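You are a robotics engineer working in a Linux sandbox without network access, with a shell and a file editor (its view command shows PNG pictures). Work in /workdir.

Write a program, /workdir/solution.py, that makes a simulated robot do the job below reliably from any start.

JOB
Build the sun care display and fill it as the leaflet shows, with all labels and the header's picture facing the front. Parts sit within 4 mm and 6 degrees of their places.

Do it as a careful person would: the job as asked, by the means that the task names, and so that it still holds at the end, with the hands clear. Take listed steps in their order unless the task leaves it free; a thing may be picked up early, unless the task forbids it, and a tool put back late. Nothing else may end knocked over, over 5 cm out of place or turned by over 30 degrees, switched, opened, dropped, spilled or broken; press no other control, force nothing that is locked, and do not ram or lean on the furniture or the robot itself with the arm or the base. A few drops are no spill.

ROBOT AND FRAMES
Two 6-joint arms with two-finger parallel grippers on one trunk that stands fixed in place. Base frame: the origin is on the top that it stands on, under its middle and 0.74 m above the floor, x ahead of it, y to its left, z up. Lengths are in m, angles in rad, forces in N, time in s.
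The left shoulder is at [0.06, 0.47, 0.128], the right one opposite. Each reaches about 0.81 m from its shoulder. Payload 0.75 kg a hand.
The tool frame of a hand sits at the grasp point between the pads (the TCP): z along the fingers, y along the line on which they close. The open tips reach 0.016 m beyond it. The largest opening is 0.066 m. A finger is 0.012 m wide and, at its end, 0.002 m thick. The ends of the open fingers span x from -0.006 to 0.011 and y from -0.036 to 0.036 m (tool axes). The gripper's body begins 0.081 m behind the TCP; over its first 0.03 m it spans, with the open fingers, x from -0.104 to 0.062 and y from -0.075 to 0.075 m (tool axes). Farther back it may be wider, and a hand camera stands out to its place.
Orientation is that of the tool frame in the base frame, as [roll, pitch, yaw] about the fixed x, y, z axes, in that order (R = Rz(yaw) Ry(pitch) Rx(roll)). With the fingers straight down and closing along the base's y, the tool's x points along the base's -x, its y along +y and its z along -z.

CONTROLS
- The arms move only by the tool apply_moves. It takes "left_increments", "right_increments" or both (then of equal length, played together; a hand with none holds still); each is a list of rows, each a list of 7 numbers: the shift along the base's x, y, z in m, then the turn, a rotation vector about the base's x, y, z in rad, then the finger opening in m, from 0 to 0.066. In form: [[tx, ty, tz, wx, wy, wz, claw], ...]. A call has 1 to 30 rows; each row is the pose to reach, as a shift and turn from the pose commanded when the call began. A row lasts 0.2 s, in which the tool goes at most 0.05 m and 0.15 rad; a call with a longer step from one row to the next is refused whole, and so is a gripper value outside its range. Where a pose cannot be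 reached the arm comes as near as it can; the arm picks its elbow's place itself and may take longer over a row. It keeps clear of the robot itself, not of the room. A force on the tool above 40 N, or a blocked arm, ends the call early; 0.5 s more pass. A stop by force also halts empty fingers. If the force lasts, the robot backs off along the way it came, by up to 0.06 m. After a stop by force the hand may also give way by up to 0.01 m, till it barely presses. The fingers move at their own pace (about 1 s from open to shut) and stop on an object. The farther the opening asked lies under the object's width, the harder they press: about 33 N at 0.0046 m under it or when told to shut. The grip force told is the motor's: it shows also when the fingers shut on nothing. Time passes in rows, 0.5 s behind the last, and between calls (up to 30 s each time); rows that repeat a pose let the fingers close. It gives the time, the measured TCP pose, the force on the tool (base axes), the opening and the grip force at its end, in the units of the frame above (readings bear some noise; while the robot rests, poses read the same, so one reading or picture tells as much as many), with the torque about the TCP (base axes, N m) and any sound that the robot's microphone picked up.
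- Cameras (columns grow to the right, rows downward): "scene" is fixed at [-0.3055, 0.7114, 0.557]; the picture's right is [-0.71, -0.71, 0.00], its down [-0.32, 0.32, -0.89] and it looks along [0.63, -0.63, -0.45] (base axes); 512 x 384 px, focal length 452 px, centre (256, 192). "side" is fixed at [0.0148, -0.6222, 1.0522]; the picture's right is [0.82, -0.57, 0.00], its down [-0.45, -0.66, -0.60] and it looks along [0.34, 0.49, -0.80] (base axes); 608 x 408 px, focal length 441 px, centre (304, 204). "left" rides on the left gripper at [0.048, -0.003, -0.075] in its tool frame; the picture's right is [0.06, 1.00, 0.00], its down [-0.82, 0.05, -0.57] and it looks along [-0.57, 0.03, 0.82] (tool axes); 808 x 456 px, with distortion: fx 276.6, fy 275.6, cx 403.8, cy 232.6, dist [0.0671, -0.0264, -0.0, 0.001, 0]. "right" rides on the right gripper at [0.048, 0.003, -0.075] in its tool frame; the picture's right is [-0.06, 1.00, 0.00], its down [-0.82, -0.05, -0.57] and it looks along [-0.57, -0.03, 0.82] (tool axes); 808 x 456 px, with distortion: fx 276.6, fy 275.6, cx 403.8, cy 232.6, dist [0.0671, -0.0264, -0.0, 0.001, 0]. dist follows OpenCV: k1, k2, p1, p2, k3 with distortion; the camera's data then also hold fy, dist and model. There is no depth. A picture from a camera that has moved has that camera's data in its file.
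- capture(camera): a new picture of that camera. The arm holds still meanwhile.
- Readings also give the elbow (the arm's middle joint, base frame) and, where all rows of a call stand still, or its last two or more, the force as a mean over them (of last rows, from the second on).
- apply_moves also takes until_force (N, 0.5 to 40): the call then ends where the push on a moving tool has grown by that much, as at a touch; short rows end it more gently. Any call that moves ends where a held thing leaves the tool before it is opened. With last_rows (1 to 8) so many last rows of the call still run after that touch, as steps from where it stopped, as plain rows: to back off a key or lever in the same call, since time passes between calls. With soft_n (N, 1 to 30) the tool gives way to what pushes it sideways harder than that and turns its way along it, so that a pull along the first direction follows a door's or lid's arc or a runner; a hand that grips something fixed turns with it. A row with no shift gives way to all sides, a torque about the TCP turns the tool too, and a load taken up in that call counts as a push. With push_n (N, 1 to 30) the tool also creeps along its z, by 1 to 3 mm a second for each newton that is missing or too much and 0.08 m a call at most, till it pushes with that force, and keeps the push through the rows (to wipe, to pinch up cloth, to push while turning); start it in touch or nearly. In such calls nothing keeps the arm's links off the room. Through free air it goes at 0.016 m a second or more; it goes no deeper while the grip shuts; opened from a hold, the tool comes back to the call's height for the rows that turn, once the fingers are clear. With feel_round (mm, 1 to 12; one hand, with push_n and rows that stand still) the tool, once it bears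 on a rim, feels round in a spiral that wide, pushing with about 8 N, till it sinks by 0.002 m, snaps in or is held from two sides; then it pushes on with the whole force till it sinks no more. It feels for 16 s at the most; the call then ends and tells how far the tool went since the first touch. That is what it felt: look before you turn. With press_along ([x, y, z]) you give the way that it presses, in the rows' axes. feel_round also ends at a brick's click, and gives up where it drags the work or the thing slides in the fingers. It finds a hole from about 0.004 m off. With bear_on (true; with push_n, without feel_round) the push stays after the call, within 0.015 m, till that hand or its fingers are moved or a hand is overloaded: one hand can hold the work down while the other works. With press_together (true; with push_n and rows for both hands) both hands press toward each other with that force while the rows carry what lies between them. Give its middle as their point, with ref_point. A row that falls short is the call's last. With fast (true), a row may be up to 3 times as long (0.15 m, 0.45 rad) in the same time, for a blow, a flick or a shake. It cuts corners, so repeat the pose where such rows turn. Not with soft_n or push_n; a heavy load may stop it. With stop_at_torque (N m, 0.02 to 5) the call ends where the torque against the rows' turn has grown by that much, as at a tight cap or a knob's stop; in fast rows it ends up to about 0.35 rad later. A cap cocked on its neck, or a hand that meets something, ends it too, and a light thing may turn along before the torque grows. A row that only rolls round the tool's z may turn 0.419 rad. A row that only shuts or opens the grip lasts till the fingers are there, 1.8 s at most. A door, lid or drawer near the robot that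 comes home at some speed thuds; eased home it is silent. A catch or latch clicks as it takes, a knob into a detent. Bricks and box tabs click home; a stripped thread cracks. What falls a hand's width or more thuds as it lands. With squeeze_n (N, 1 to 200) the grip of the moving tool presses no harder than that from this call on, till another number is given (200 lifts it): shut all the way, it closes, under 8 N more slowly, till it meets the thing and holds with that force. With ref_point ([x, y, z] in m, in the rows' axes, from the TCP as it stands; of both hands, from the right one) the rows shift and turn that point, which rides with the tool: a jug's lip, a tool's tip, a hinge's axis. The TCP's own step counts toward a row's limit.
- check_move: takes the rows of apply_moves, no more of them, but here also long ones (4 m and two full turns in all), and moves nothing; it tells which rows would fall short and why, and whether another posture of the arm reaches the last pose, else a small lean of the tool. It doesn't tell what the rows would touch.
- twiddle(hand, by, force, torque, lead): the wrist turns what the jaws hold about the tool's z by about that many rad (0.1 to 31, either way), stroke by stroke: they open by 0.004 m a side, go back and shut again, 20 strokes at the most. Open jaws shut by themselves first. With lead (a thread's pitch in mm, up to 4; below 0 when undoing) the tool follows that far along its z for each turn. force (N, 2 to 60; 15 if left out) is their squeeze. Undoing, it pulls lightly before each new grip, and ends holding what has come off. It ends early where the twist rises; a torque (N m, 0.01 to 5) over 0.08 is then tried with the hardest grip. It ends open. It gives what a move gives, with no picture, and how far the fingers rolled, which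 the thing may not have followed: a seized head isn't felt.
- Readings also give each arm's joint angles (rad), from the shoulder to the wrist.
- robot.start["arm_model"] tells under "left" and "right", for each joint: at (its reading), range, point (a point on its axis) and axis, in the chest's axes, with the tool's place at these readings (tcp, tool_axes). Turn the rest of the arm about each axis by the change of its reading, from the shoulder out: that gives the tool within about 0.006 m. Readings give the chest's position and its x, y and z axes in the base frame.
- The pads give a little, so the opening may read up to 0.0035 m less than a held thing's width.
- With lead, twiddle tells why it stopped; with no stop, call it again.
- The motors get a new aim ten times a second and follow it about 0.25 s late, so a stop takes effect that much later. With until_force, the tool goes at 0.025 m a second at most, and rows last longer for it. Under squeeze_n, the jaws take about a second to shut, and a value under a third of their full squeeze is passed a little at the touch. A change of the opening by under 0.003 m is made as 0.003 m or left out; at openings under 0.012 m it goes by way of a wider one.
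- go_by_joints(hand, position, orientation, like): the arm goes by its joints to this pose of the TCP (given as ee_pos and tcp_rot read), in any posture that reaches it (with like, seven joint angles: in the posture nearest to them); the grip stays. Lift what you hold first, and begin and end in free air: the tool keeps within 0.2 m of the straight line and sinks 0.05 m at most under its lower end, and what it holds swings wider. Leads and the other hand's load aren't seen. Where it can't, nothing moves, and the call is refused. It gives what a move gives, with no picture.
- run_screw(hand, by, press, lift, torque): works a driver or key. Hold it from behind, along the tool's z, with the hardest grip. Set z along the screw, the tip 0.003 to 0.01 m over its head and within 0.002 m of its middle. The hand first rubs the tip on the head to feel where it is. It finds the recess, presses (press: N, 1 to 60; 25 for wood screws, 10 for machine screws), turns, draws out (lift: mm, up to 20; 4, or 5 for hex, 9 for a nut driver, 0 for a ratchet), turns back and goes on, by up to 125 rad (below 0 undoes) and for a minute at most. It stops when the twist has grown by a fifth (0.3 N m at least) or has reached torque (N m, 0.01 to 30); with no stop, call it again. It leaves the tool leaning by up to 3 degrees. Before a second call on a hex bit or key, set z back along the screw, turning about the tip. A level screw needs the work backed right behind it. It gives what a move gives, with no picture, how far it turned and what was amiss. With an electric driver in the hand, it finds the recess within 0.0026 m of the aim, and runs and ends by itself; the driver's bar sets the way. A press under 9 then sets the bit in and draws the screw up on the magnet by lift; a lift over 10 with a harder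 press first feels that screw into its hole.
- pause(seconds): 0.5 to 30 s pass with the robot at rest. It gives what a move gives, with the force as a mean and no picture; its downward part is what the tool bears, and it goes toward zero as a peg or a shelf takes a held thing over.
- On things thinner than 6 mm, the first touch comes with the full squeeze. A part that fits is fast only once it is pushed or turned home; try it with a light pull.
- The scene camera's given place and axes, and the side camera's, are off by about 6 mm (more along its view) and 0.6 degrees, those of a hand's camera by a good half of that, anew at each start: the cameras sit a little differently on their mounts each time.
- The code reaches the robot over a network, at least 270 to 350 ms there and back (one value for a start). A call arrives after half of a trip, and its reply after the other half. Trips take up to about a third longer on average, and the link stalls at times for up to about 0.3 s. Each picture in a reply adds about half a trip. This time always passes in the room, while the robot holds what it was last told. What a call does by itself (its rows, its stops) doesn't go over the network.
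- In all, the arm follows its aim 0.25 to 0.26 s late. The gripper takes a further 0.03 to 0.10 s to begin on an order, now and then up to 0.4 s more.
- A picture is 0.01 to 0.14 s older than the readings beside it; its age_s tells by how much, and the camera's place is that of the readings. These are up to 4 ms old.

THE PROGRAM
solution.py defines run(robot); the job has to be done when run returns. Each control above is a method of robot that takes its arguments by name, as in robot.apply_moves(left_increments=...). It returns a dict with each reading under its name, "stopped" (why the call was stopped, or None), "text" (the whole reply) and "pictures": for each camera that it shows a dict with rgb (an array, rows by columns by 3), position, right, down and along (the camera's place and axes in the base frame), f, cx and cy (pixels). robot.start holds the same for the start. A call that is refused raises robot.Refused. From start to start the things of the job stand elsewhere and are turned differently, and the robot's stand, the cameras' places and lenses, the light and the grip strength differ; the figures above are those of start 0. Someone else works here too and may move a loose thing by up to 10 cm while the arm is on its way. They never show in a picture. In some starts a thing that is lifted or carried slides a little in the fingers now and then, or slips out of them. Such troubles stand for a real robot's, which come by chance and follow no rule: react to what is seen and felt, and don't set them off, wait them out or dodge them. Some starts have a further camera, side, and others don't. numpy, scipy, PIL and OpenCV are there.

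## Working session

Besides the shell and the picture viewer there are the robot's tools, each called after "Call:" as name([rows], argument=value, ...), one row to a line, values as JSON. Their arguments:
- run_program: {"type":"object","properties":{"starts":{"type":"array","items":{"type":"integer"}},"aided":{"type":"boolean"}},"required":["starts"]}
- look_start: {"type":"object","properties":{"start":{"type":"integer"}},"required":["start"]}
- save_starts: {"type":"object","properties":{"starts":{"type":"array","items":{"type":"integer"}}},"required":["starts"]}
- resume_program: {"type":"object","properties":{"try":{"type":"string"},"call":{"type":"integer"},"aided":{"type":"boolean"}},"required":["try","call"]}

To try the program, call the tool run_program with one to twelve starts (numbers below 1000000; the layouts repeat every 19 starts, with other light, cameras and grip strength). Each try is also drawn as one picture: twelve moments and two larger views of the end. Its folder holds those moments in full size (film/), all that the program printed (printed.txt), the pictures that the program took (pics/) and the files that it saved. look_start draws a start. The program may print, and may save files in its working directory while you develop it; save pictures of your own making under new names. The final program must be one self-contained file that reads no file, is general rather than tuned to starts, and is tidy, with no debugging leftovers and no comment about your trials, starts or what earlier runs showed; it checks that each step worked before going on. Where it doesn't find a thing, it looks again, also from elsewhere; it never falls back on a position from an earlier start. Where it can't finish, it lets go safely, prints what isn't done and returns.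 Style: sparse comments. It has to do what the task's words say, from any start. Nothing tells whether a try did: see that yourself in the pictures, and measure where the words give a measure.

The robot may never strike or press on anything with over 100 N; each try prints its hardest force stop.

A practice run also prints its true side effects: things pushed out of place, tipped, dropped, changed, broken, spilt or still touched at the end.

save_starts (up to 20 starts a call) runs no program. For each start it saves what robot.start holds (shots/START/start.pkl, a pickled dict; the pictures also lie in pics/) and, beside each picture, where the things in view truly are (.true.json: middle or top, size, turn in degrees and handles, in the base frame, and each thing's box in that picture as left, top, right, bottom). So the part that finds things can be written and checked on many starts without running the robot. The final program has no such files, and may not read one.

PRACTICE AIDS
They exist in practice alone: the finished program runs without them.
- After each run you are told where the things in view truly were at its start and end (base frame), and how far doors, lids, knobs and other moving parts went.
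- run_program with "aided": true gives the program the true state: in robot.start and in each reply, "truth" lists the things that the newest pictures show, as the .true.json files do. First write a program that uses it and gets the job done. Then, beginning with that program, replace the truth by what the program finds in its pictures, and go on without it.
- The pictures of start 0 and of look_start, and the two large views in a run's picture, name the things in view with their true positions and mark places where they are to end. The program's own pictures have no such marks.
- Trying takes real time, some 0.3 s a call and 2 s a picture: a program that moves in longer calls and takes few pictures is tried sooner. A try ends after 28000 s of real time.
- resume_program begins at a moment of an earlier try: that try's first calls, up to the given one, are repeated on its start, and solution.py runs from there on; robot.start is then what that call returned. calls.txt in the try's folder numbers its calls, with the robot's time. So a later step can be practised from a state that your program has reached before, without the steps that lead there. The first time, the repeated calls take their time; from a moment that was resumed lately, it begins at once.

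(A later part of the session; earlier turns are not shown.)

```bash
cd /workdir && cat src/f_arm.py src/g_room.py
```

```text
# ---------------------------------------------------------------- arms

SIDE = {"left": 1, "right": -1}
UPPER, ELBOW_OUT, FORE, HAND, STRETCH = 0.3, 0.0597, 0.2999, 0.1997, 0.6005
LOW = np.array([-1.3, -1.2, 0.42, -2.2, 0.25, -2.95])
HIGH = np.array([1.3, 1.18, 2.85, 2.2, 2.13, 2.95])
OPEN = 0.066
STILL = np.array([0.5, 0.6, 0.8, 1.5, 1.5, 3.0]) * 1e-3


def frames(q, shoulder):
    """Tool poses, elbows and wrists for rows of joint angles."""
    q = np.atleast_2d(q)
    c, s, zero = np.cos(q), np.sin(q), np.zeros(len(q))

    def about(axis, j):
        rows = ([c[:, j], zero, s[:, j], zero, zero + 1, zero, -s[:, j], zero, c[:, j]] if axis == "y" else
                [c[:, j], -s[:, j], zero, s[:, j], c[:, j], zero, zero, zero, zero + 1])
        return np.stack(rows, 1).reshape(-1, 3, 3)

    upper = about("z", 0) @ about("y", 1)
    fore = upper @ about("y", 2)
    elbow = shoulder + upper @ [ELBOW_OUT, 0, UPPER]
    wrist = elbow + fore[:, :, 2] * FORE
    T = np.tile(np.eye(4), (len(q), 1, 1))
    T[:, :3, :3] = fore @ about("z", 3) @ about("y", 4) @ about("z", 5)
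    T[:, :3, 3] = wrist + T[:, :3, 2] * HAND
    return T, elbow, wrist


def angles(T, shoulder):
    """Joint angles for tool poses, with the elbow up; NaN where out of reach."""
    w = T[..., :3, 3] - T[..., :3, 2] * HAND - shoulder
    waist, out = np.arctan2(w[..., 1], w[..., 0]), np.hypot(w[..., 0], w[..., 1])
    a, bend = np.hypot(ELBOW_OUT, UPPER), np.arctan2(ELBOW_OUT, UPPER)
    cos = (out ** 2 + w[..., 2] ** 2 - a * a - FORE ** 2) / (2 * a * FORE)
    e = np.arccos(np.where(np.abs(cos) <= 1, cos, np.nan))
    lift = np.arctan2(out, w[..., 2]) - np.arctan2(FORE * np.sin(e), a + FORE * np.cos(e)) - bend
    pitch = lift + e + bend
    c0, s0, c1, s1 = np.cos(waist), np.sin(waist), np.cos(pitch), np.sin(pitch)
    fore = np.stack([np.stack([c0 * c1, s0 * c1, -s1], -1), np.stack([-s0, c0, 0 * c0], -1),
                     np.stack([c0 * s1, s0 * s1, c1], -1)], -2)
    M = fore @ T[..., :3, :3]
    return np.stack([waist, lift, e + bend, np.arctan2(M[..., 1, 2], M[..., 0, 2]),
                     np.arccos(np.clip(M[..., 2, 2], -1, 1)), np.arctan2(M[..., 2, 1], -M[..., 2, 0])], -1)


def within(q):
    return ((q >= LOW) & (q <= HIGH)).all(-1)


def eased(tools, shoulder, pivot=PAD):
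    """Tool poses, tipped about a point of the tool just so far that the arm reaches them, and the angles that took."""
    out = np.array(tools).reshape(-1, 4, 4)
    centre = out[:, :3, :3] @ pivot + out[:, :3, 3]
    lever, home = out[:, :3, :3] @ (-UP * HAND - pivot), shoulder - centre
    a, b = np.linalg.norm(lever, axis=1), np.linalg.norm(home, axis=1)
    now, most = (np.arccos(np.clip(v / (a * b), -1, 1)) for v in ((lever * home).sum(1), (a * a + b * b - STRETCH ** 2) / 2))
    angle = np.maximum(now - most, 0)
    far = np.flatnonzero(angle)
    if len(far):
        turns = Rotation.from_rotvec(unit(np.cross(lever[far], home[far])) * angle[far, None])
        out[far, :3, :3] = turns.as_matrix() @ out[far, :3, :3]
    out[:, :3, 3] = centre - out[:, :3, :3] @ pivot
    return out.reshape(np.shape(tools)), angle.reshape(np.shape(tools)[:-2])


class Arm:
    """One arm, steered in its joints so that their sag and friction can be made up for."""

    def __init__(self, robot, hand, belief):
        self.robot, self.hand, self.side = robot, hand, SIDE[hand]
        self.shoulder = np.array(robot.start["arm_model"][hand]["point"][1]) + robot.start["chest position"]
        self.bias = JointErrors(belief, self, None, [0.8, 0.6, 0.8, 1.8, 1.8, 2.5])
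        self.wrist = JointErrors(belief, self, self.bias, [0.06, 0.07, 0.07, 0.12, 0.12, 0.12])
        self.camera = Frame(belief, self.wrist, MOUNT[hand], spread(3.5, 0.35))
        self.lens = Errors(belief, [0.007, 1, 1, 0, 0, 0])
        self.reading, self.sample, self.other = None, None, None
        self.aim, self.jaw, self.load, self.grip = None, OPEN, None, None
        self.way = np.zeros(6)
        self.drag = np.array([2.7, 18.5, 8.0, 3.0, 4.6, 3.0]) * 1e-3
        self.droop = np.array([0, 4.0, -2.3, 0, 0.9, 0]) * 1e-3
        self.read(robot.start)

    def read(self, reply):
        T = pose(reply[self.hand + "_ee_pos"], Rotation.from_euler("xyz", reply[self.hand + "_tcp_rot"]).as_matrix())
        before, self.reading = self.reading, angles(T, self.shoulder)
        if before is not None:
            turned = np.linalg.norm(self.reading - before)
            self.wrist.fade(np.exp(-min(0.05, 3 * turned) - 2 * turned))
        self.gap = reply[self.hand + "_finger_gap"]

    def call(self, control, **arguments):
        try:
            reply = getattr(self.robot, control)(**arguments)
        except self.robot.Refused as refusal:
            raise Trouble(f"a move was refused: {refusal}")
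        self.read(reply)
        self.other.read(reply)
        return reply

    @property
    def error(self):
        return self.bias.x + self.wrist.x

    @property
    def q(self):
        return self.reading + self.error

    @property
    def tool(self):
        return self.pose_at(self.q)

    @property
    def holding(self):
        return self.load is not None and self.gap > 0.0007

    def pose_at(self, q):
        return frames(q, self.shoulder)[0][0]

    def camera_at(self, reading):
        return self.pose_at(reading + self.bias.x) @ self.camera.local

    def nearest(self, T):
        """Joint angles for a tool pose, which may lean a little if it is too far out."""
        T, angle = eased(T, self.shoulder, self.load.local[:3, 3] if self.load else PAD)
        return angles(T, self.shoulder) * (1 if angle < 0.3 else np.nan)

    def solve(self, T):
        q = self.nearest(T)
        return q if within(q) else None

    def command(self, q, way):
        """What to ask of the joints so that they come to rest at q when turning these ways."""
        T, elbow, wrist = (v[0] for v in frames(q, self.shoulder))
        out = np.array([np.cos(q[0]), np.sin(q[0]), 0])
        e, w, t = ((p - self.shoulder) @ out for p in (elbow, wrist, T[:3, 3]))
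        weight = 3.9 * e + 4.4 * (e + w) + 3.9 * (w + t), 4.4 * (w - e) + 3.9 * (w + t - 2 * e)
        sag = np.array([0, 2.5 * weight[0], 2.4 * weight[1], 0, 0, 0]) * 1e-3 + self.droop
        drag = self.drag * [1, 0.5 + 0.072 * weight[0], 1, 1, 1, 1]
        return q - self.error - sag + drag * way

    def anchor(self):
        """Makes the commanded pose known, leaving the arm where it is."""
        self.aim, self.way, aim = None, np.zeros(6), self.command(self.q, 0)
        T, like = self.pose_at(aim), np.insert(aim * [-self.side, 1, 1, -self.side, 1, -self.side], 2, 0)
        self.call("go_by_joints", hand=self.hand, position=T[:3, 3].tolist(), like=like.tolist(),
                  orientation=Rotation.from_matrix(T[:3, :3]).as_euler("xyz").tolist())
        self.aim = aim

    def play(self, aims, jaw=None, **options):
        """Runs joint commands as rows. Returns why they were cut short, or None."""
        if self.aim is None:
            self.anchor()
        self.jaw = self.jaw if jaw is None else float(np.clip(jaw, 0, OPEN))
        rows, last = [], self.aim
        for aim in aims:
            step = offset(self.pose_at(last), self.pose_at(aim))
            n = int(max(np.linalg.norm(step[:3]) / 0.047, np.linalg.norm(step[3:]) / 0.143)) + 1
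            rows += [last + (aim - last) * (k + 1) / n for k in range(n)]
            last = aim
        for first in range(0, len(rows), 30):
            part, start = rows[first:first + 30], self.pose_at(self.aim)
            moves = [[*map(float, T[:3, 3] - start[:3, 3]), *map(float, turn_of(T @ inv(start))), self.jaw]
                     for T in frames(part, self.shoulder)[0]]
            reply = self.call("apply_moves", **{self.hand + "_increments": moves}, **options)
            self.aim = part[-1]
            if reply["stopped"] or "out of reach" in reply["text"]:
                self.anchor()
                return reply["stopped"] or "out of reach"
        return None

    def follow(self, path, speed=1.0, jaw=None, free=True):
        """Goes through joint waypoints, easing in and out.

        A free move ends with the command in the middle of the friction, where the joints do not creep,
        and teaches their droop and drag.
        """
        if self.aim is None:
            self.anchor()
        speed = np.repeat(np.broadcast_to(speed, len(path)), 8)
        path = np.vstack([self.q, path])
        fine = np.vstack([np.linspace(a, b, 8, endpoint=False) for a, b in zip(path, path[1:])] + [path[-1]])
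        T = frames(fine, self.shoulder)[0]
        shift = np.linalg.norm(np.diff(T[:, :3, 3], axis=0), axis=1)
        angle = Rotation.from_matrix(T[1:, :3, :3] @ T[:-1, :3, :3].transpose(0, 2, 1)).magnitude()
        length = np.r_[0, np.cumsum(np.maximum(shift / 0.04, angle / 0.13) / speed + 1e-9)]
        n = int(np.ceil(length[-1])) + 2
        pace = np.minimum(1, np.minimum(np.arange(n) + 0.7, np.arange(n)[::-1] + 0.35) / 2)
        marks = np.cumsum(pace) / pace.sum() * length[-1]
        rows = np.vstack([self.q, np.stack([np.interp(marks, length, fine[:, j]) for j in range(6)], 1)])
        aims = []
        for k in range(1, n + 1):
            coming = rows[min(k + 2, n)] - rows[max(min(k - 1, n - 4), 0)]
            self.way = np.where(np.abs(coming) > STILL, np.sign(coming), self.way)
            if k == 1:
                aims.append((self.aim + self.command(rows[0], self.way)) / 2)
            aims.append(self.command(rows[k], self.way))
        stopped = self.play(aims + [aims[-1], aims[-1], self.command(rows[-1], 0)] * free, jaw)
        if free and not stopped:
            miss = np.clip(aims[-1] - self.command(self.q, self.way), -0.006, 0.006)
            miss *= (rows[-1] - rows[max(n - 6, 0)]) * self.way > 0.01
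            self.droop -= 0.1 * miss
            self.drag = np.maximum(self.drag + 0.04 * miss * self.way, 0)
            self.way = np.zeros(6)
        return stopped

    def line(self, *poses, speed=0.4, jaw=None, free=True):
        """Goes straight from one tool pose to the next."""
        path = []
        for start, end in zip((self.tool, *poses), poses):
            step = offset(start, end)
            n = int(np.linalg.norm(step[:3]) / 0.015 + np.linalg.norm(step[3:]) / 0.1) + 1
            path += [self.nearest(between(start, end, (k + 1) / n)) for k in range(n)]
        if np.isnan(path).any() or np.abs(np.diff([self.q, *path], axis=0)).max() > 1:
            raise Trouble("the way is out of reach")
        stopped = self.follow(path, speed, jaw, free)
        if stopped:
            raise Trouble("the arm stopped: " + stopped)

    def settle(self, T, point, tolerance, tries=2):
        """Corrects till a point of the tool is within a tolerance (mm, base axes) of its place under T."""
        for _ in range(tries):
            if (np.abs(apply(T, point) - apply(self.tool, point)) < np.array(tolerance) * MM).all():
                return
            self.line(T, speed=0.1)

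    def set_jaw(self, jaw, **options):
        if self.aim is None:
            self.anchor()
        return self.play([self.aim], jaw, **options)

    def view(self, picture):
        view = View(picture, self.lens.x)
        view.arm, view.reading = self, self.reading
        mask_fingers(view, self.camera.local, self.gap)
        return view

    def look(self):
        return self.view(self.robot.capture(camera=self.hand)["pictures"][self.hand])


# ---------------------------------------------------------------- keeping clear

# x, y, z and radius in mm; for a finger y counts outward from its pad
FINGER = np.array([(1.5, 1, 13, 2.5), (6.5, 1, 13, 2.5), (-1.5, 2.5, 6, 3.5), (8.5, 2.5, 6, 3.5), (-4, 4.5, -4, 4.5),
                   (10, 4.5, -4, 4.5), (-8, 7.5, -16, 6.5), (12, 7.5, -16, 6.5), (-13, 11, -30, 8.5), (15, 11, -30, 8.5),
                   (-18, 15, -46, 11), (17, 15, -46, 11), (-13, 17, -66, 14), (8, 17, -66, 14)]) * MM
BODY = np.array([(x, y, -96, 18) for x in (-19, 9) for y in (-60, -30, 0, 30, 60)]
                + [(x, y, -124, 26) for x in (-80, -103) for y in (-13, 13)]
                + [(47, 0, -88, 16), (28, 0, -93, 14), (-50, 0, -128, 20), (-8, 0, -122, 32), (0, 0, -165, 36), (0, 0, -200, 38)]) * MM
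BODY_SOLIDS = [Solid(lattice(*sides) * MM) for sides in (
    ((-35, 25), (-77, 77), (-105, -78)), ((20, 62), (-10, 10), (-100, -75)),
    ((-127, -30), (-35, 35), (-147, -100)), ((-40, 30), (-30, 30), (-230, -100)))]
FIXED = [Solid(np.vstack([ellipse(r, r, z, x, y, 12) for r, z, x, y in rings]) * MM) for rings in (
    [(56, 0, 0, 0), (56, 45, 0, 0), (46, 80, 15, -5)], [(42, 50, 25, -10), (42, 700, -187, -10)])]
FEET = [Solid(np.vstack([ellipse(r, r, z, n=12) for r, z in rings]) * MM) for rings in (
    [(105, 0), (105, 18)], [(70, 0), (70, 85), (55, 165)])]
TRAVEL = 0.135


def hand_balls(gap):
    fingers = [(FINGER + [0, gap / 2, 0, 0]) * [1, s, 1, 1] for s in (-1, 1)]
    return np.vstack(fingers + [BODY])


def arm_bodies(arm, q=None):
    """An arm as (pose, solids), as it stands or at other joint angles."""
    q = arm.q if q is None else q
    T, elbow, wrist = (v[0] for v in frames(q, arm.shoulder))
    finger = np.vstack([lattice((-1, 9), (0, 2), [16]), lattice((-32, 30), (6, 28), [-52]), lattice((-26, 20), (6, 30), [-78])])
    fingers = [Solid((finger * MM + [0, arm.gap / 2, 0]) * [1, s, 1]) for s in (-1, 1)]
    cube = lattice(*[(-0.036, 0.036)] * 3) @ rz(q[0]).T
    bend = elbow - rz(q[0]) @ ry(q[1]) @ X_AXIS * ELBOW_OUT
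    links = [Solid(np.vstack([a + cube, b + cube])) for a, b in ((arm.shoulder, bend), (bend, elbow), (elbow, wrist))]
    return [(T, fingers + BODY_SOLIDS), (np.eye(4), links)]


class Room:
    """What an arm has to keep clear of: bodies given as (pose, solids), the table and itself."""

    REACH = 0.06

    def __init__(self, arm, bodies):
        self.arm, self.solids = arm, []
        for T, solids in bodies:
            for solid in solids:
                corners = apply(T, solid.corners)
                self.solids.append((corners.min(0), corners.max(0), (solid.planes @ inv(T)).T))

    def gaps(self, points, radii):
        """How far balls are from the bodies."""
        flat, radii = points.reshape(-1, 3), np.broadcast_to(radii, points.shape[:-1]).ravel()
        axes, reach = flat.T.copy(), radii + self.REACH
        above, below = axes + reach, axes - reach
        gaps = np.full(len(flat), self.REACH)
        for low, high, planes in self.solids:
            near = np.flatnonzero((below[2] < high[2]) & (above[1] > low[1]) & (below[1] < high[1])
                                  & (above[0] > low[0]) & (below[0] < high[0]) & (above[2] > low[2]))
            if len(near):
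                gaps[near] = np.minimum(gaps[near], (flat[near] @ planes[:3] + planes[3]).max(1) - radii[near])
        return gaps.reshape(points.shape[:-1])

    def clearance(self, q, balls):
        """For rows of joint angles: the least gap, the height of the hand's lowest point, and the tool poses."""
        T, elbow, wrist = frames(q, self.arm.shoulder)
        points = apply_all(T, balls[:, :3])
        forearm = elbow[:, None] + np.linspace(0, 0.82, 6)[:, None] * (wrist - elbow)[:, None]
        gap = self.gaps(np.concatenate([points, forearm], 1), np.r_[balls[:, 3], np.full(6, 0.037)]).min(1)
        upper, away = elbow - self.arm.shoulder, points - self.arm.shoulder
        along = np.clip((away * upper[:, None]).sum(2) / (upper * upper).sum(1)[:, None], 0, 1)
        own = np.linalg.norm(away - along[..., None] * upper[:, None], axis=2) - balls[:, 3] - 0.04
        return np.minimum(gap, own.min(1)), (points[..., 2] - balls[:, 3]).min(1), T

    def route(self, goal, balls, up=None):
        """Joint waypoints to a goal that keep well clear and high, with a speed for each; None if there are none."""
        start, rng = self.arm.q, np.random.default_rng(0)
        share = (1 - np.cos(np.linspace(0, np.pi, 30))) / 2
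        knots = np.array([0, 0.06, 0.3, 0.7, 0.94, 1])
        hats = np.stack([np.interp(share, knots, row) for row in np.eye(6)[1:-1]], 1)
        ends = [self.clearance(q, balls) for q in (start, goal)]
        first, last = (min(gap[0], low[0]) for gap, low, _ in ends)
        tilt = 0 if up is None else max(np.arccos(np.clip(T[0, 2, :3] @ up, -1, 1)) for _, _, T in ends)

        def judge(bends):
            paths = start + share[:, None] * (goal - start) + hats @ bends
            paths[:, 1:-1] = np.clip(paths[:, 1:-1], LOW, HIGH)
            gap, low, T = (v.reshape(paths.shape[:2] + v.shape[1:]) for v in self.clearance(paths.reshape(-1, 6), balls))
            move = np.diff(T, axis=1)
            shift = np.linalg.norm(move[..., :3, 3], axis=2)
            step = shift + 0.08 * np.linalg.norm(move[..., :3, :3], axis=(2, 3))
            gone = np.pad(np.cumsum(step, 1), ((0, 0), (1, 0)))
            needed = np.minimum(0.014, np.minimum(first + 0.12 * gone, last + 0.12 * (gone[:, -1:] - gone))) - 0.0015
            short = np.maximum(needed - np.minimum(gap, low), 0).max(1)
            price = 1 + 12 * np.maximum(1 - gap / 0.05, 0) ** 2
            if up is not None:
                price += 6 * np.maximum(np.arccos(np.clip(T[..., 2, :3] @ up, -1, 1)) - tilt, 0) ** 2
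            sweep = np.linalg.norm(move[..., :2, 3], axis=2) + 0.5 * (step - shift)
            cost = ((price[:, 1:] + price[:, :-1]) / 2 * step + 25 * np.clip(1 - low[:, 1:] / TRAVEL, 0, 0.4) * sweep).sum(1)
            return cost + 300 * short + 3 * (short > 0), short, paths, np.minimum(gap, low)

        def raised(q, height):
            lifted = self.arm.solve(shifted(self.arm.pose_at(q), UP * height))
            return lifted - q if lifted is not None else np.array([0, -2.0, 0.6, 0, 1.0, 0]) * height

        pool = [np.zeros((4, 6))]
        for a in (0, 0.05, 0.11, 0.2):
            for b in (0, 0.05, 0.11, 0.2):
                up0, up1 = raised(start, a), raised(goal, b)
                way = goal - start
                pool.append([up0 - 0.06 * way, 0.7 * up0 + 0.3 * up1, 0.3 * up0 + 0.7 * up1, up1 + 0.06 * way])
        pool, size = np.array(pool), 0.25
        for turns in range(16):
            cost, short, paths, gap = judge(pool)
            order = np.argsort(cost)
            best = order[0]
            if short[best] == 0 and (turns >= 4 or gap[best].min() > 0.045 and not pool[best].any()):
                return paths[best], np.interp(gap[best], [0.005, 0.045], [0.25, 1.0])
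            noise = rng.normal(size=(40, 4, 6)) * (rng.random((40, 4, 1)) < 0.5) + 0.7 * rng.normal(size=(40, 1, 6)) * [[0.3], [1], [1], [0.3]]
            children = pool[order[rng.integers(0, 4, 40)]] + noise * size * rng.random((40, 1, 1)) ** 2
            pool, size = np.vstack([pool[order[:4]], children]), size * (0.75 if short[best] == 0 else 1.08)
        return None
```

```bash
cd /workdir && cat src/h_eyes.py
```

```text
# ---------------------------------------------------------------- finding things

ON_TABLE = spread([3, 3, 0.15], [0.08, 0.08, 4])
BUMPED = spread([2, 2, 0], [0, 0, 2])
IN_SLOT = spread([0.8, 0.8, 0.4], [1.5, 0.6, 1.0])
PARK = np.array([-0.35, -0.35, 1.45, 0, 1.9, 0])
# waist angle toward the middle, distance from the shoulder, heading and lean
SURVEY = {"left": [(62, 0.40, 35, 12), (68, 0.36, 95, 5), (45, 0.42, 5, 10), (50, 0.20, 60, 0), (25, 0.17, 5, 0), (55, 0.33, -45, 0)],
          "right": [(62, 0.40, 35, 12), (68, 0.36, 95, 5), (45, 0.44, 20, 10), (50, 0.20, 60, 0), (66, 0.24, 135, 0),
                    (15, 0.34, 0, 0), (10, 0.17, 10, 0), (-15, 0.30, 50, 0)]}


class Thing(Frame):
    """faced: its front is known. fallen: its ends may be swapped. missed: it did not show where it should.

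    tried: from where its label was looked for. failed: the arms and grips that did not work on it.
    """

    def __init__(self, belief, kind):
        super().__init__(belief)
        self.kind, self.home, self.depth = kind, None, 0.0
        self.known, self.faced, self.fallen, self.missed = False, True, False, False
        self.tried, self.failed = [], []

    @property
    def middle(self):
        return apply(self.T, self.kind.shape.middle)

    @property
    def standing(self):
        return lean_of(self.T) < 0.3

    def turn_by(self, R):
        """Swaps sides or ends that look alike."""
        X = pose(self.kind.shape.middle, R) @ pose(-self.kind.shape.middle)
        A = adjoint(inv(X))
        self.put(self.parent, self.local @ X, A @ self.belief.doubt(self.parent, self) @ A.T)


class Cell:
    """The arms, the things on the table, and the means to see them."""

    def __init__(self, robot):
        self.belief, self.things = Belief(), []
        self.arms = self.left, self.right = [Arm(robot, hand, self.belief) for hand in SIDE]
        self.left.other, self.right.other = self.right, self.left
        self.rng = np.random.default_rng(0)
        self.plinth = self.add(PLINTH)
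        for arm in self.arms:
            arm.sample = arm.view(robot.start["pictures"][arm.hand])

    def add(self, kind):
        self.things.append(Thing(self.belief, kind))
        return self.things[-1]

    def bodies(self, without=(), arm=None, moved=None):
        """Everything solid as (pose, solids); with an arm given, the other arm too."""
        bodies = [((moved or {}).get(t, t.T), t.kind.shape.solids) for t in self.things if t.known and t not in without]
        bodies += [(np.eye(4), FIXED)] + [(pose(a.shoulder * [1, 1, 0]), FEET) for a in self.arms]
        return bodies + (arm_bodies(arm.other) if arm else [])

    def blockers(self, camera, bodies):
        back = inv(camera)
        return [(back @ T, solids) for T, solids in bodies]

    # ---- moving about

    def go(self, arm, q, needed=True):
        if q is None:
            raise Trouble("a pose is out of reach")
        balls, up = hand_balls(arm.gap), None
        if arm.load:
            hull = apply(arm.load.local, arm.load.kind.hull)
            balls, up = np.vstack([balls, np.c_[hull, np.full(len(hull), MM)]]), arm.load.local[:3, 2]
        route = Room(arm, self.bodies([arm.load], arm)).route(q, balls, up)
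        if route is None:
            if needed:
                raise Trouble("there is no clear way")
            return False
        stopped = arm.follow(route[0][1:], route[1][1:] * (0.75 if arm.load else 1.0))
        if stopped:
            raise Trouble("the arm stopped: " + stopped)
        return True

    def park(self, arm):
        q = PARK * [-arm.side, 1, 1, 1, 1, 1]
        if np.abs(arm.q - q).max() > 0.1:
            self.go(arm, q)

    def viewpoint(self, arm, thing, base=None, keys=None, wish=None, avoid=()):
        """The joint angles from which a picture tells most about a thing's key points, relative to a base."""
        shape, T, mount = thing.kind.shape, thing.T, arm.camera.local
        if keys is None:
            keys = shape.corners * ([0, 0, 1] if thing.kind.round else 1)
        centre, size = apply(T, (keys.min(0) + keys.max(0)) / 2), np.linalg.norm(np.ptp(keys, axis=0))
        n = 2500
        heading, lean, aim = (self.rng.uniform(a, b, n) * DEG for a, b in ((0, 360), (0, 62), (12, 36)))
        R = Rotation.from_euler("yz", np.c_[np.pi - lean, heading]).as_matrix()
        ray = R[:, :, 2] * np.cos(aim)[:, None] - R[:, :, 0] * np.sin(aim)[:, None]
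        tools = np.tile(np.eye(4), (n, 1, 1))
        tools[:, :3, :3] = R
        tools[:, :3, 3] = centre - ray * (0.11 + 0.2 * size + 0.25 * self.rng.random((n, 1)) ** 2) - R @ mount[:3, 3]
        q = angles(tools, arm.shoulder)
        q = q[within(q)]
        if not len(q):
            return None
        gap, low, tools = Room(arm, [*self.bodies((), arm), *avoid]).clearance(q, hand_balls(OPEN))
        eyes = (tools @ mount)[:, :3, 3]
        merit = -0.12 * np.abs(q - arm.q).sum(1) - 5 * np.maximum(TRAVEL - low, 0) - 20 * np.maximum(0.04 - gap, 0)
        if wish:
            merit += wish(eyes)
        rough = merit - np.log(np.linalg.norm(eyes - centre, axis=1)) + self.rng.normal(0, 0.5, len(q))
        order = [k for k in np.argsort(-rough) if gap[k] > 0.022 and low[k] > 0.04][:36]
        doubt = self.belief.doubt(base, thing) + spread(0.3, 0.2)
        lever = np.vstack([np.c_[np.eye(3), np.cross(p, np.eye(3))] * [[1], [1], [0.6]] for p in keys])
        watched = [(t, self.bodies([t], arm)) for t in (thing, base) if t]
        best = None, -np.inf
        for k in order:
            camera, infos = tools[k] @ mount, [0.0, 0.0]
            for j, (t, bodies) in enumerate(watched):
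                X = inv(camera) @ t.T
                index, _, normals, _ = arm.sample.trace(t.kind.shape, X, self.blockers(camera, bodies))
                if len(index) < 35:
                    break
                J = arm.sample.slopes(t.kind.shape.points[index], X, normals) @ adjoint(inv(t.T) @ T)
                infos[j] = J.T @ J * min(1.0, 40 / len(J)) * 2
            if np.ndim(infos[0]):
                shake = np.linalg.inv(np.linalg.inv(spread(0.8, 0.2)) + infos[1])
                info = np.linalg.solve(np.eye(6) + infos[0] @ shake, infos[0])
                left = np.linalg.solve(np.eye(6) + doubt @ info, doubt)
                value = merit[k] - np.log(np.trace(lever @ left @ lever.T))
                if value > best[1]:
                    best = q[k], value
        return best[0]

    def look(self, arm, *things):
        """Takes a picture and follows the things in it. Returns it, and what became of each."""
        view = arm.look()
        if arm.load is None and arm.gap > OPEN - 0.003:
            arm.sample = view
        return view, [self.track(view, thing) for thing in things]

    # ---- reading pictures

    def fit(self, view, kind, X, doubt, blockers):
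        """A trustworthy fit, False if the thing is not there, None if the picture cannot tell."""
        if len(view.trace(kind.shape, X, blockers)[0]) < 30:
            return None
        fit = view.find(kind.shape, X, doubt, blockers)
        if not fit or fit.count < 20 or fit.surprise > 18 or fit.share < (0.6 if kind.paint else 0.5):
            return False
        for colour, points in list(kind.paint.items())[:int(fit.share < 0.85)]:
            points = apply(fit.X, points)
            shown, right = view.coloured(colour, points[view.sees(points, blockers)], faintly=True)
            edge_on = kind is HEADER and unit(inv(fit.X)[:3, 3] - kind.shape.middle)[1] > -0.3
            if shown.sum() > 3 and right.sum() < 0.4 * shown.sum() and not edge_on:
                return False
        return fit

    def fit_at(self, view, kind, T, doubt):
        """The same for a pose on the table, in a picture that may be older."""
        camera, shake, A = view.arm.camera_at(view.reading), spread(10, 2.5), adjoint(inv(T) @ self.plinth.T)
        if self.plinth.known:
            shake = A @ self.belief.doubt(view.arm.camera, self.plinth) @ A.T
        return self.fit(view, kind, inv(camera) @ T, doubt + 2 * shake, self.blockers(camera, self.bodies()))

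    def track(self, view, thing, least=0):
        """Takes in what the newest picture tells of a thing. Returns whether it shows, or None if it cannot."""
        camera = view.arm.camera
        X, doubt = self.belief.relate(camera, thing)[0], self.belief.doubt(camera, thing)
        blockers = self.blockers(camera.T, self.bodies([thing], view.arm))
        fit = self.fit(view, thing.kind, X, 2 * doubt + spread(0.3, 0.15), blockers)
        if fit is None:
            return None
        thing.missed = not fit or fit.count < least
        if thing.missed:
            return False
        self.belief.see(view.arm, thing, fit)
        if thing.kind.ink is not None:
            self.read_label(view, thing, fit.X, blockers)
        elif not thing.faced:
            self.read_patch(view, thing, fit.X, blockers)
        return True

    def read_patch(self, view, thing, X, blockers):
        """Tells a thing's front from its back, and after a fall its top from its foot."""
        kind = thing.kind
        eye = unit(inv(X)[:3, 3] - kind.shape.middle)
        side = rz(np.arctan2(eye[0], -eye[1]) if kind.round else np.pi * (eye[1] > 0))
        patches = [apply(X, points @ side.T * MM) for points in kind.patch[:2]]
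        if (eye @ side)[1] > -0.45 or min(view.sees(points, blockers, MM).mean() for points in patches) < 0.9:
            return
        mark, plain = (view.sample(view.project(points), view.smooth()).reshape(-1, 3).min(1).mean() for points in patches)
        contrast = np.log((mark + 1) / (plain + 1)) / np.log(kind.patch[2])
        if contrast > 0.5:
            thing.turn_by(side)
        elif contrast < -0.5 and kind in (CARTON, BALM) and thing.fallen:
            thing.turn_by(side @ ry(np.pi))
        elif contrast < 0.3 and not kind.round:
            thing.turn_by(side @ rz(np.pi))
            if thing.fallen and kind is CARTON:
                return
        else:
            return
        thing.faced, thing.fallen = True, False

    def read_label(self, view, thing, X, blockers):
        """Finds how a bottle is turned from its lettering."""
        around, z = np.meshgrid(np.arange(360) * DEG, np.arange(56, 31, -1.0))
        normals = np.stack([np.sin(around), -np.cos(around), 0 * z], -1)
        points, eye = (normals * 16.9 + UP * z[..., None]) * MM, inv(X)[:3, 3]
        shown = view.sees(apply(X, points.reshape(-1, 3)), blockers, MM).reshape(z.shape).all(0)
        weight = np.clip(((unit(eye - points) * normals).sum(2)[12] - 0.25) * 2.5, 0, 1) * shown
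        grey = view.sample(view.project(apply(X, points)), view.smooth())[..., :2].mean(2)
        ink = 1 - grey / (grey[[0, 1, -1]].mean(0) + 1)
        ink = np.array([ink[a:b].mean(0) for a, b in ((3, 7), (7, 12), (14, 18), (18, 23))])
        model = np.array([np.interp(np.arange(-54, 55), np.arange(-40, 41, 2), line, 0, 0) for line in thing.kind.ink])
        window = (np.arange(360)[:, None] + np.arange(-54, 55)) % 360
        w, seen = weight[window][:, None], ink[:, window].transpose(1, 0, 2)
        seen, model = (v - (v * w).sum((1, 2), keepdims=True) / (4 * w.sum(2, keepdims=True) + 1e-9) for v in (seen, model[None]))
        power = (w * model ** 2).sum((1, 2))
        agree = (w * seen * model).sum((1, 2))
        match = agree / np.sqrt(power * (w * seen ** 2).sum((1, 2)) + 1e-9)
        cover = weight[window][:, 20:-20].mean(1)
        match[(cover < 0.6) | (agree < 0.012 * power)] = 0
        k = match.argmax()
        thing.tried.append(apply(thing.T, eye))
        if match[k] > 0.68:
            turned = wrap(k * DEG)
            if not thing.faced or abs(turned) > 15 * DEG:
                thing.turn_by(rz(turned))
                thing.loosen(spread(0, [0, 0, 20]))
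            self.belief.assume(view.arm.camera, thing, X @ pose(R=rz(turned)), spread(50, [50, 50, 1.2 / cover[k] ** 2]))
            thing.faced = True

    def relief(self):
        """A function that tells how high the known things stand at given points."""
        top, cell = np.zeros((500, 700), np.float32), 0.003
        for corners in sorted((apply(T, s.corners) for T, solids in self.bodies() for s in solids), key=lambda c: c[:, 2].max()):
            outline = np.round(corners[:, 1::-1] / cell + [350, 150]).astype(np.int32)
            cv2.fillConvexPoly(top, cv2.convexHull(outline), float(corners[:, 2].max()))
        return lambda p: top[tuple(np.clip(np.round(p[..., k] / cell).astype(int) + o, 0, top.shape[k] - 1)
                                   for k, o in enumerate((150, 350)))]

    def likeness(self, kind, T, eyes):
        """How well poses explain a kind's colours in the pictures, or its edges if it has no colour."""
        total = 0
        for view, back in eyes:
            X, value = back @ T, 0
            for colour, points in kind.paint.items():
                shown, right = view.coloured(colour, apply_all(X, points))
                value = value + (right.mean(1) - 0.5 * shown.mean(1)) / len(kind.paint)
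            if kind.paint:
                value -= 0.6 * view.coloured(kind.colour, apply_all(X, kind.halo))[1].mean(1)
            else:
                a, b = (view.project(apply_all(X, points)) for points in kind.rim)
                value = view.ridge(a, b - a).mean(1) - 0.15
            if kind in (HEADER, LEAFLET):
                value *= (X[:, :3, 1] * X[:, :3, 3]).sum(1) > 0
            total = total + np.maximum(value, -0.15)
        return total

    def seeds(self, kind, rests, eyes, near, height):
        """Rows of x, y, yaw, two tilts and a rest from which to start a search."""
        if not kind.paint:
            spots = near[:2] + self.rng.normal(0, 0.05, (60000, 2))
            return np.c_[spots, self.rng.uniform(-np.pi, np.pi, 60000), np.zeros((60000, 2)), self.rng.random(60000) < 0.9]
        seeds, grid = [np.zeros((0, 6))], lattice(np.arange(-0.08, 0.8, 0.008), np.arange(-0.75, 0.72, 0.008), [0])
        grid[:, 2] = height(grid)
        for k, rest in enumerate(rests):
            for anchor in apply(rest, self.rng.permutation(kind.paint[kind.colour])[:3]):
                lift = anchor[2] - min(apply(rest, kind.hull)[:, 2].min(), 0)
                votes = [view.coloured(kind.colour, apply(back, grid + UP * lift)) for view, back in eyes]
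                votes = np.maximum(sum(1.3 * right - 0.3 * shown for shown, right in votes), 0) ** 2
                if votes.any():
                    spots = grid[self.rng.choice(len(grid), 900, p=votes / votes.sum())]
                    yaw = self.rng.uniform(-np.pi, np.pi, 900)
                    spots -= Rotation.from_rotvec(yaw[:, None] * UP).apply(anchor)
                    seeds.append(np.c_[spots[:, :2], yaw, np.zeros((900, 2)), np.full(900, k)])
        return np.vstack(seeds)

    def guesses(self, kind, views, near=None):
        """The poses that best explain the pictures, with their scores.

        A thing that was lost near a point may lie on its side or on other things; else it stands on the table.
        """
        eyes = [(view, inv(view.arm.camera_at(view.reading))) for view in views]
        alike = [t for t in self.things if t.known and t.kind.paint and kind.paint and look_alike(kind.colour, t.kind.colour)]
        for view, back in eyes:
            view.cover([apply(back @ t.T, t.kind.shape.corners) for t in alike])
        fallen = near is not None
        rests, height = (kind.rests, self.relief()) if fallen else (kind.rests[:1], lambda p: 0)
        core, room = kind.shape.middle + 0.94 * (kind.hull - kind.shape.middle), Room(self.right, self.bodies())

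        def poses(x):
            R = Rotation.from_euler("zxy", x[:, 2:5]).as_matrix()
            T = np.tile(np.eye(4), (len(x), 1, 1))
            T[:, :3, :3], T[:, :2, 3] = R, x[:, :2]
            T = T @ rests[x[:, 5].astype(int)]
            if fallen:
                points = apply_all(T, core)
                T[:, 2, 3] += (height(points) - apply_all(T, kind.hull)[..., 2]).max(1)
            return T

        def score(x):
            T = poses(x)
            middles = (T @ np.r_[kind.shape.middle, 1])[:, :3]
            return np.c_[self.likeness(kind, T, eyes) - 0.3 * np.hypot(*x[:, 3:5].T) - 9 * (room.gaps(middles, 0) < 0), middles]

        x, value = self.seeds(kind, rests, eyes, near, height), []
        for size in (1, 0.8, 0.6, 0.35, 0.2, 0) if len(x) else ():
            scores, best = np.vstack([score(part) for part in np.array_split(x, 1 + len(x) // 4000)]), []
            for k in np.argsort(-scores[:, 0])[:600]:
                if len(best) < 8 and all(np.linalg.norm(scores[k, 1:] - scores[b, 1:]) > 0.03 or x[k, 5] != x[b, 5] or
                                         (x[k, 5] or not kind.round) and abs(wrap(x[k, 2] - x[b, 2])) > 0.6 for b in best):
                    best.append(k)
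            value, x = scores[best, 0], x[best]
            if size:
                step = self.rng.normal(size=(80 * len(x), 6)) * size * [0.014, 0.014, 0.25, 0.25, 0.25, 0]
                step[:, 3:5] *= fallen & (self.rng.random((len(step), 1)) < 0.4)
                x = np.vstack([x, np.repeat(x, 80, 0) + step])
        for view in views:
            view.cover([])
        return [(v, poses(row[None])[0]) for v, row in zip(value, x) if v > 0.12]

    def search(self, thing, views, near=None):
        """Looks for a thing anywhere in these pictures."""
        kind, thing.known, best = thing.kind, False, (0, None, False)
        cameras = [view.arm.camera_at(view.reading) for view in views]
        for value, T in self.guesses(kind, views, near)[:5]:
            stands, A, fits = lean_of(T) < 0.03, adjoint(pose(R=T[:3, :3].T)), []
            doubt = A @ (spread([6, 6, 1], [0.4, 0.4, 8]) if stands else spread([6, 6, 4], 8)) @ A.T
            doubt += spread(0, [2 * (kind is HEADER), 0, 0])
            for k in np.argsort([np.linalg.norm(camera[:3, 3] - T[:3, 3]) for camera in cameras]):
                fit = self.fit_at(views[k], kind, T, doubt)
                if fit is not None:
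                    fits.append((fit.merit, cameras[k] @ fit.X) if fit else (0, T))
                if len(fits) == 3:
                    break
            merit, found = max(fits, key=lambda f: f[0], default=(0, T))
            total = value + 2 * sum(f[0] for f in fits)
            if (merit > 0 or kind is BALL) and total > best[0]:
                best = total, upright(found, T[2, 3]) if stands else found, stands
        _, T, stands = best
        if T is None:
            return False
        thing.put(None, T, ON_TABLE + spread(0, [2 * (kind is HEADER), 0, 0]) if stands else spread(3, 5))
        thing.known, thing.missed, thing.tried, thing.depth = True, False, [], 0.0
        thing.fallen |= not thing.standing
        thing.faced = kind.ink is None and (kind.patch is None or kind is BALM and not thing.fallen)
        return True

    # ---- getting to know the table

    def survey_pose(self, arm, waist, reach, heading, lean):
        way = rz(-arm.side * waist * DEG) @ X_AXIS
        return arm.solve(pose(arm.shoulder * [1, 1, 0] + way * reach + UP * 0.31, pointing(-arm.side * heading * DEG, lean * DEG)))

    def survey(self, arm, stations):
        """Pictures from high up; the plinth in them shows how far off the arm's readings are."""
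        views = []
        for station in stations:
            q = self.survey_pose(arm, *station)
            if q is not None:
                self.go(arm, q)
                views.append(self.look(arm)[0])
                if not self.plinth.known and self.search(self.plinth, views[-1:]):
                    self.plinth.loosen(spread([20, 20, 0], [0, 0, 4]))
                if self.plinth.known:
                    self.track(views[-1], self.plinth)
        return views

    def calibrate(self, arm):
        """Finds the camera's seat from the fingertips."""
        for _ in range(3):
            view = View(arm.robot.capture(camera=arm.hand)["pictures"][arm.hand], arm.lens.x)
            X, doubt = self.belief.relate(arm.camera, arm.wrist)[0], self.belief.doubt(arm.camera, arm.wrist)
            fit = view.find(finger_edges(arm.gap), X, doubt)
            if fit and fit.share > 0.6:
                self.belief.see(arm, arm.wrist, fit)
                return
            self.go(arm, self.survey_pose(arm, 20, 0.3, self.rng.uniform(0, 60), 0))
        raise Trouble("the fingertips do not show")

    def watch(self, view, thing):
        """Follows the loose things around a thing, so that it shows if one was moved."""
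        for other in self.things:
            if other.known and other.parent is None and other not in (thing, thing.parent) and other.kind not in (LEAFLET, BALL):
                if np.linalg.norm(other.middle - thing.middle) < 0.22:
                    other.loosen(BUMPED / 16)
                    self.track(view, other)

    def relocate(self, thing):
        """Finds a thing that is not where it was, from near its last place and then from farther off."""
        near, views, thing.known = thing.middle * [1, 1, 0], [], False
        arm = self.left if near[1] > 0 else self.right
        heading = self.rng.uniform(-np.pi, np.pi)
        for attempt in range(14):
            arm = arm.other if attempt in (6, 10) else arm
            self.park(arm.other)
            room, heading = Room(arm, self.bodies((), arm)), heading + 2.2
            for k in range(300):
                way, out = rz(heading + self.rng.normal(0, 0.01 * k)) @ X_AXIS, self.rng.uniform(0.03, 0.14 + 0.001 * k)
                spot = near + self.rng.normal(0, 0.012 * attempt, 3) * [1, 1, 0] - way * out + UP * self.rng.uniform(0.19, 0.31)
                q = arm.solve(pose(spot, pointing(np.arctan2(way[1], way[0]), self.rng.uniform(0, 3 * out))))
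                if q is not None and room.clearance(q, hand_balls(OPEN))[0][0] > 0.04:
                    if self.go(arm, q, needed=False):
                        views.append(self.look(arm)[0])
                        self.watch(views[-1], thing)
                    break
            if len(views) >= 3 and self.search(thing, views[-5:], near if len(thing.kind.grips) else None):
                return
        raise Trouble(f"the {thing.kind.name} is nowhere to be seen")
```

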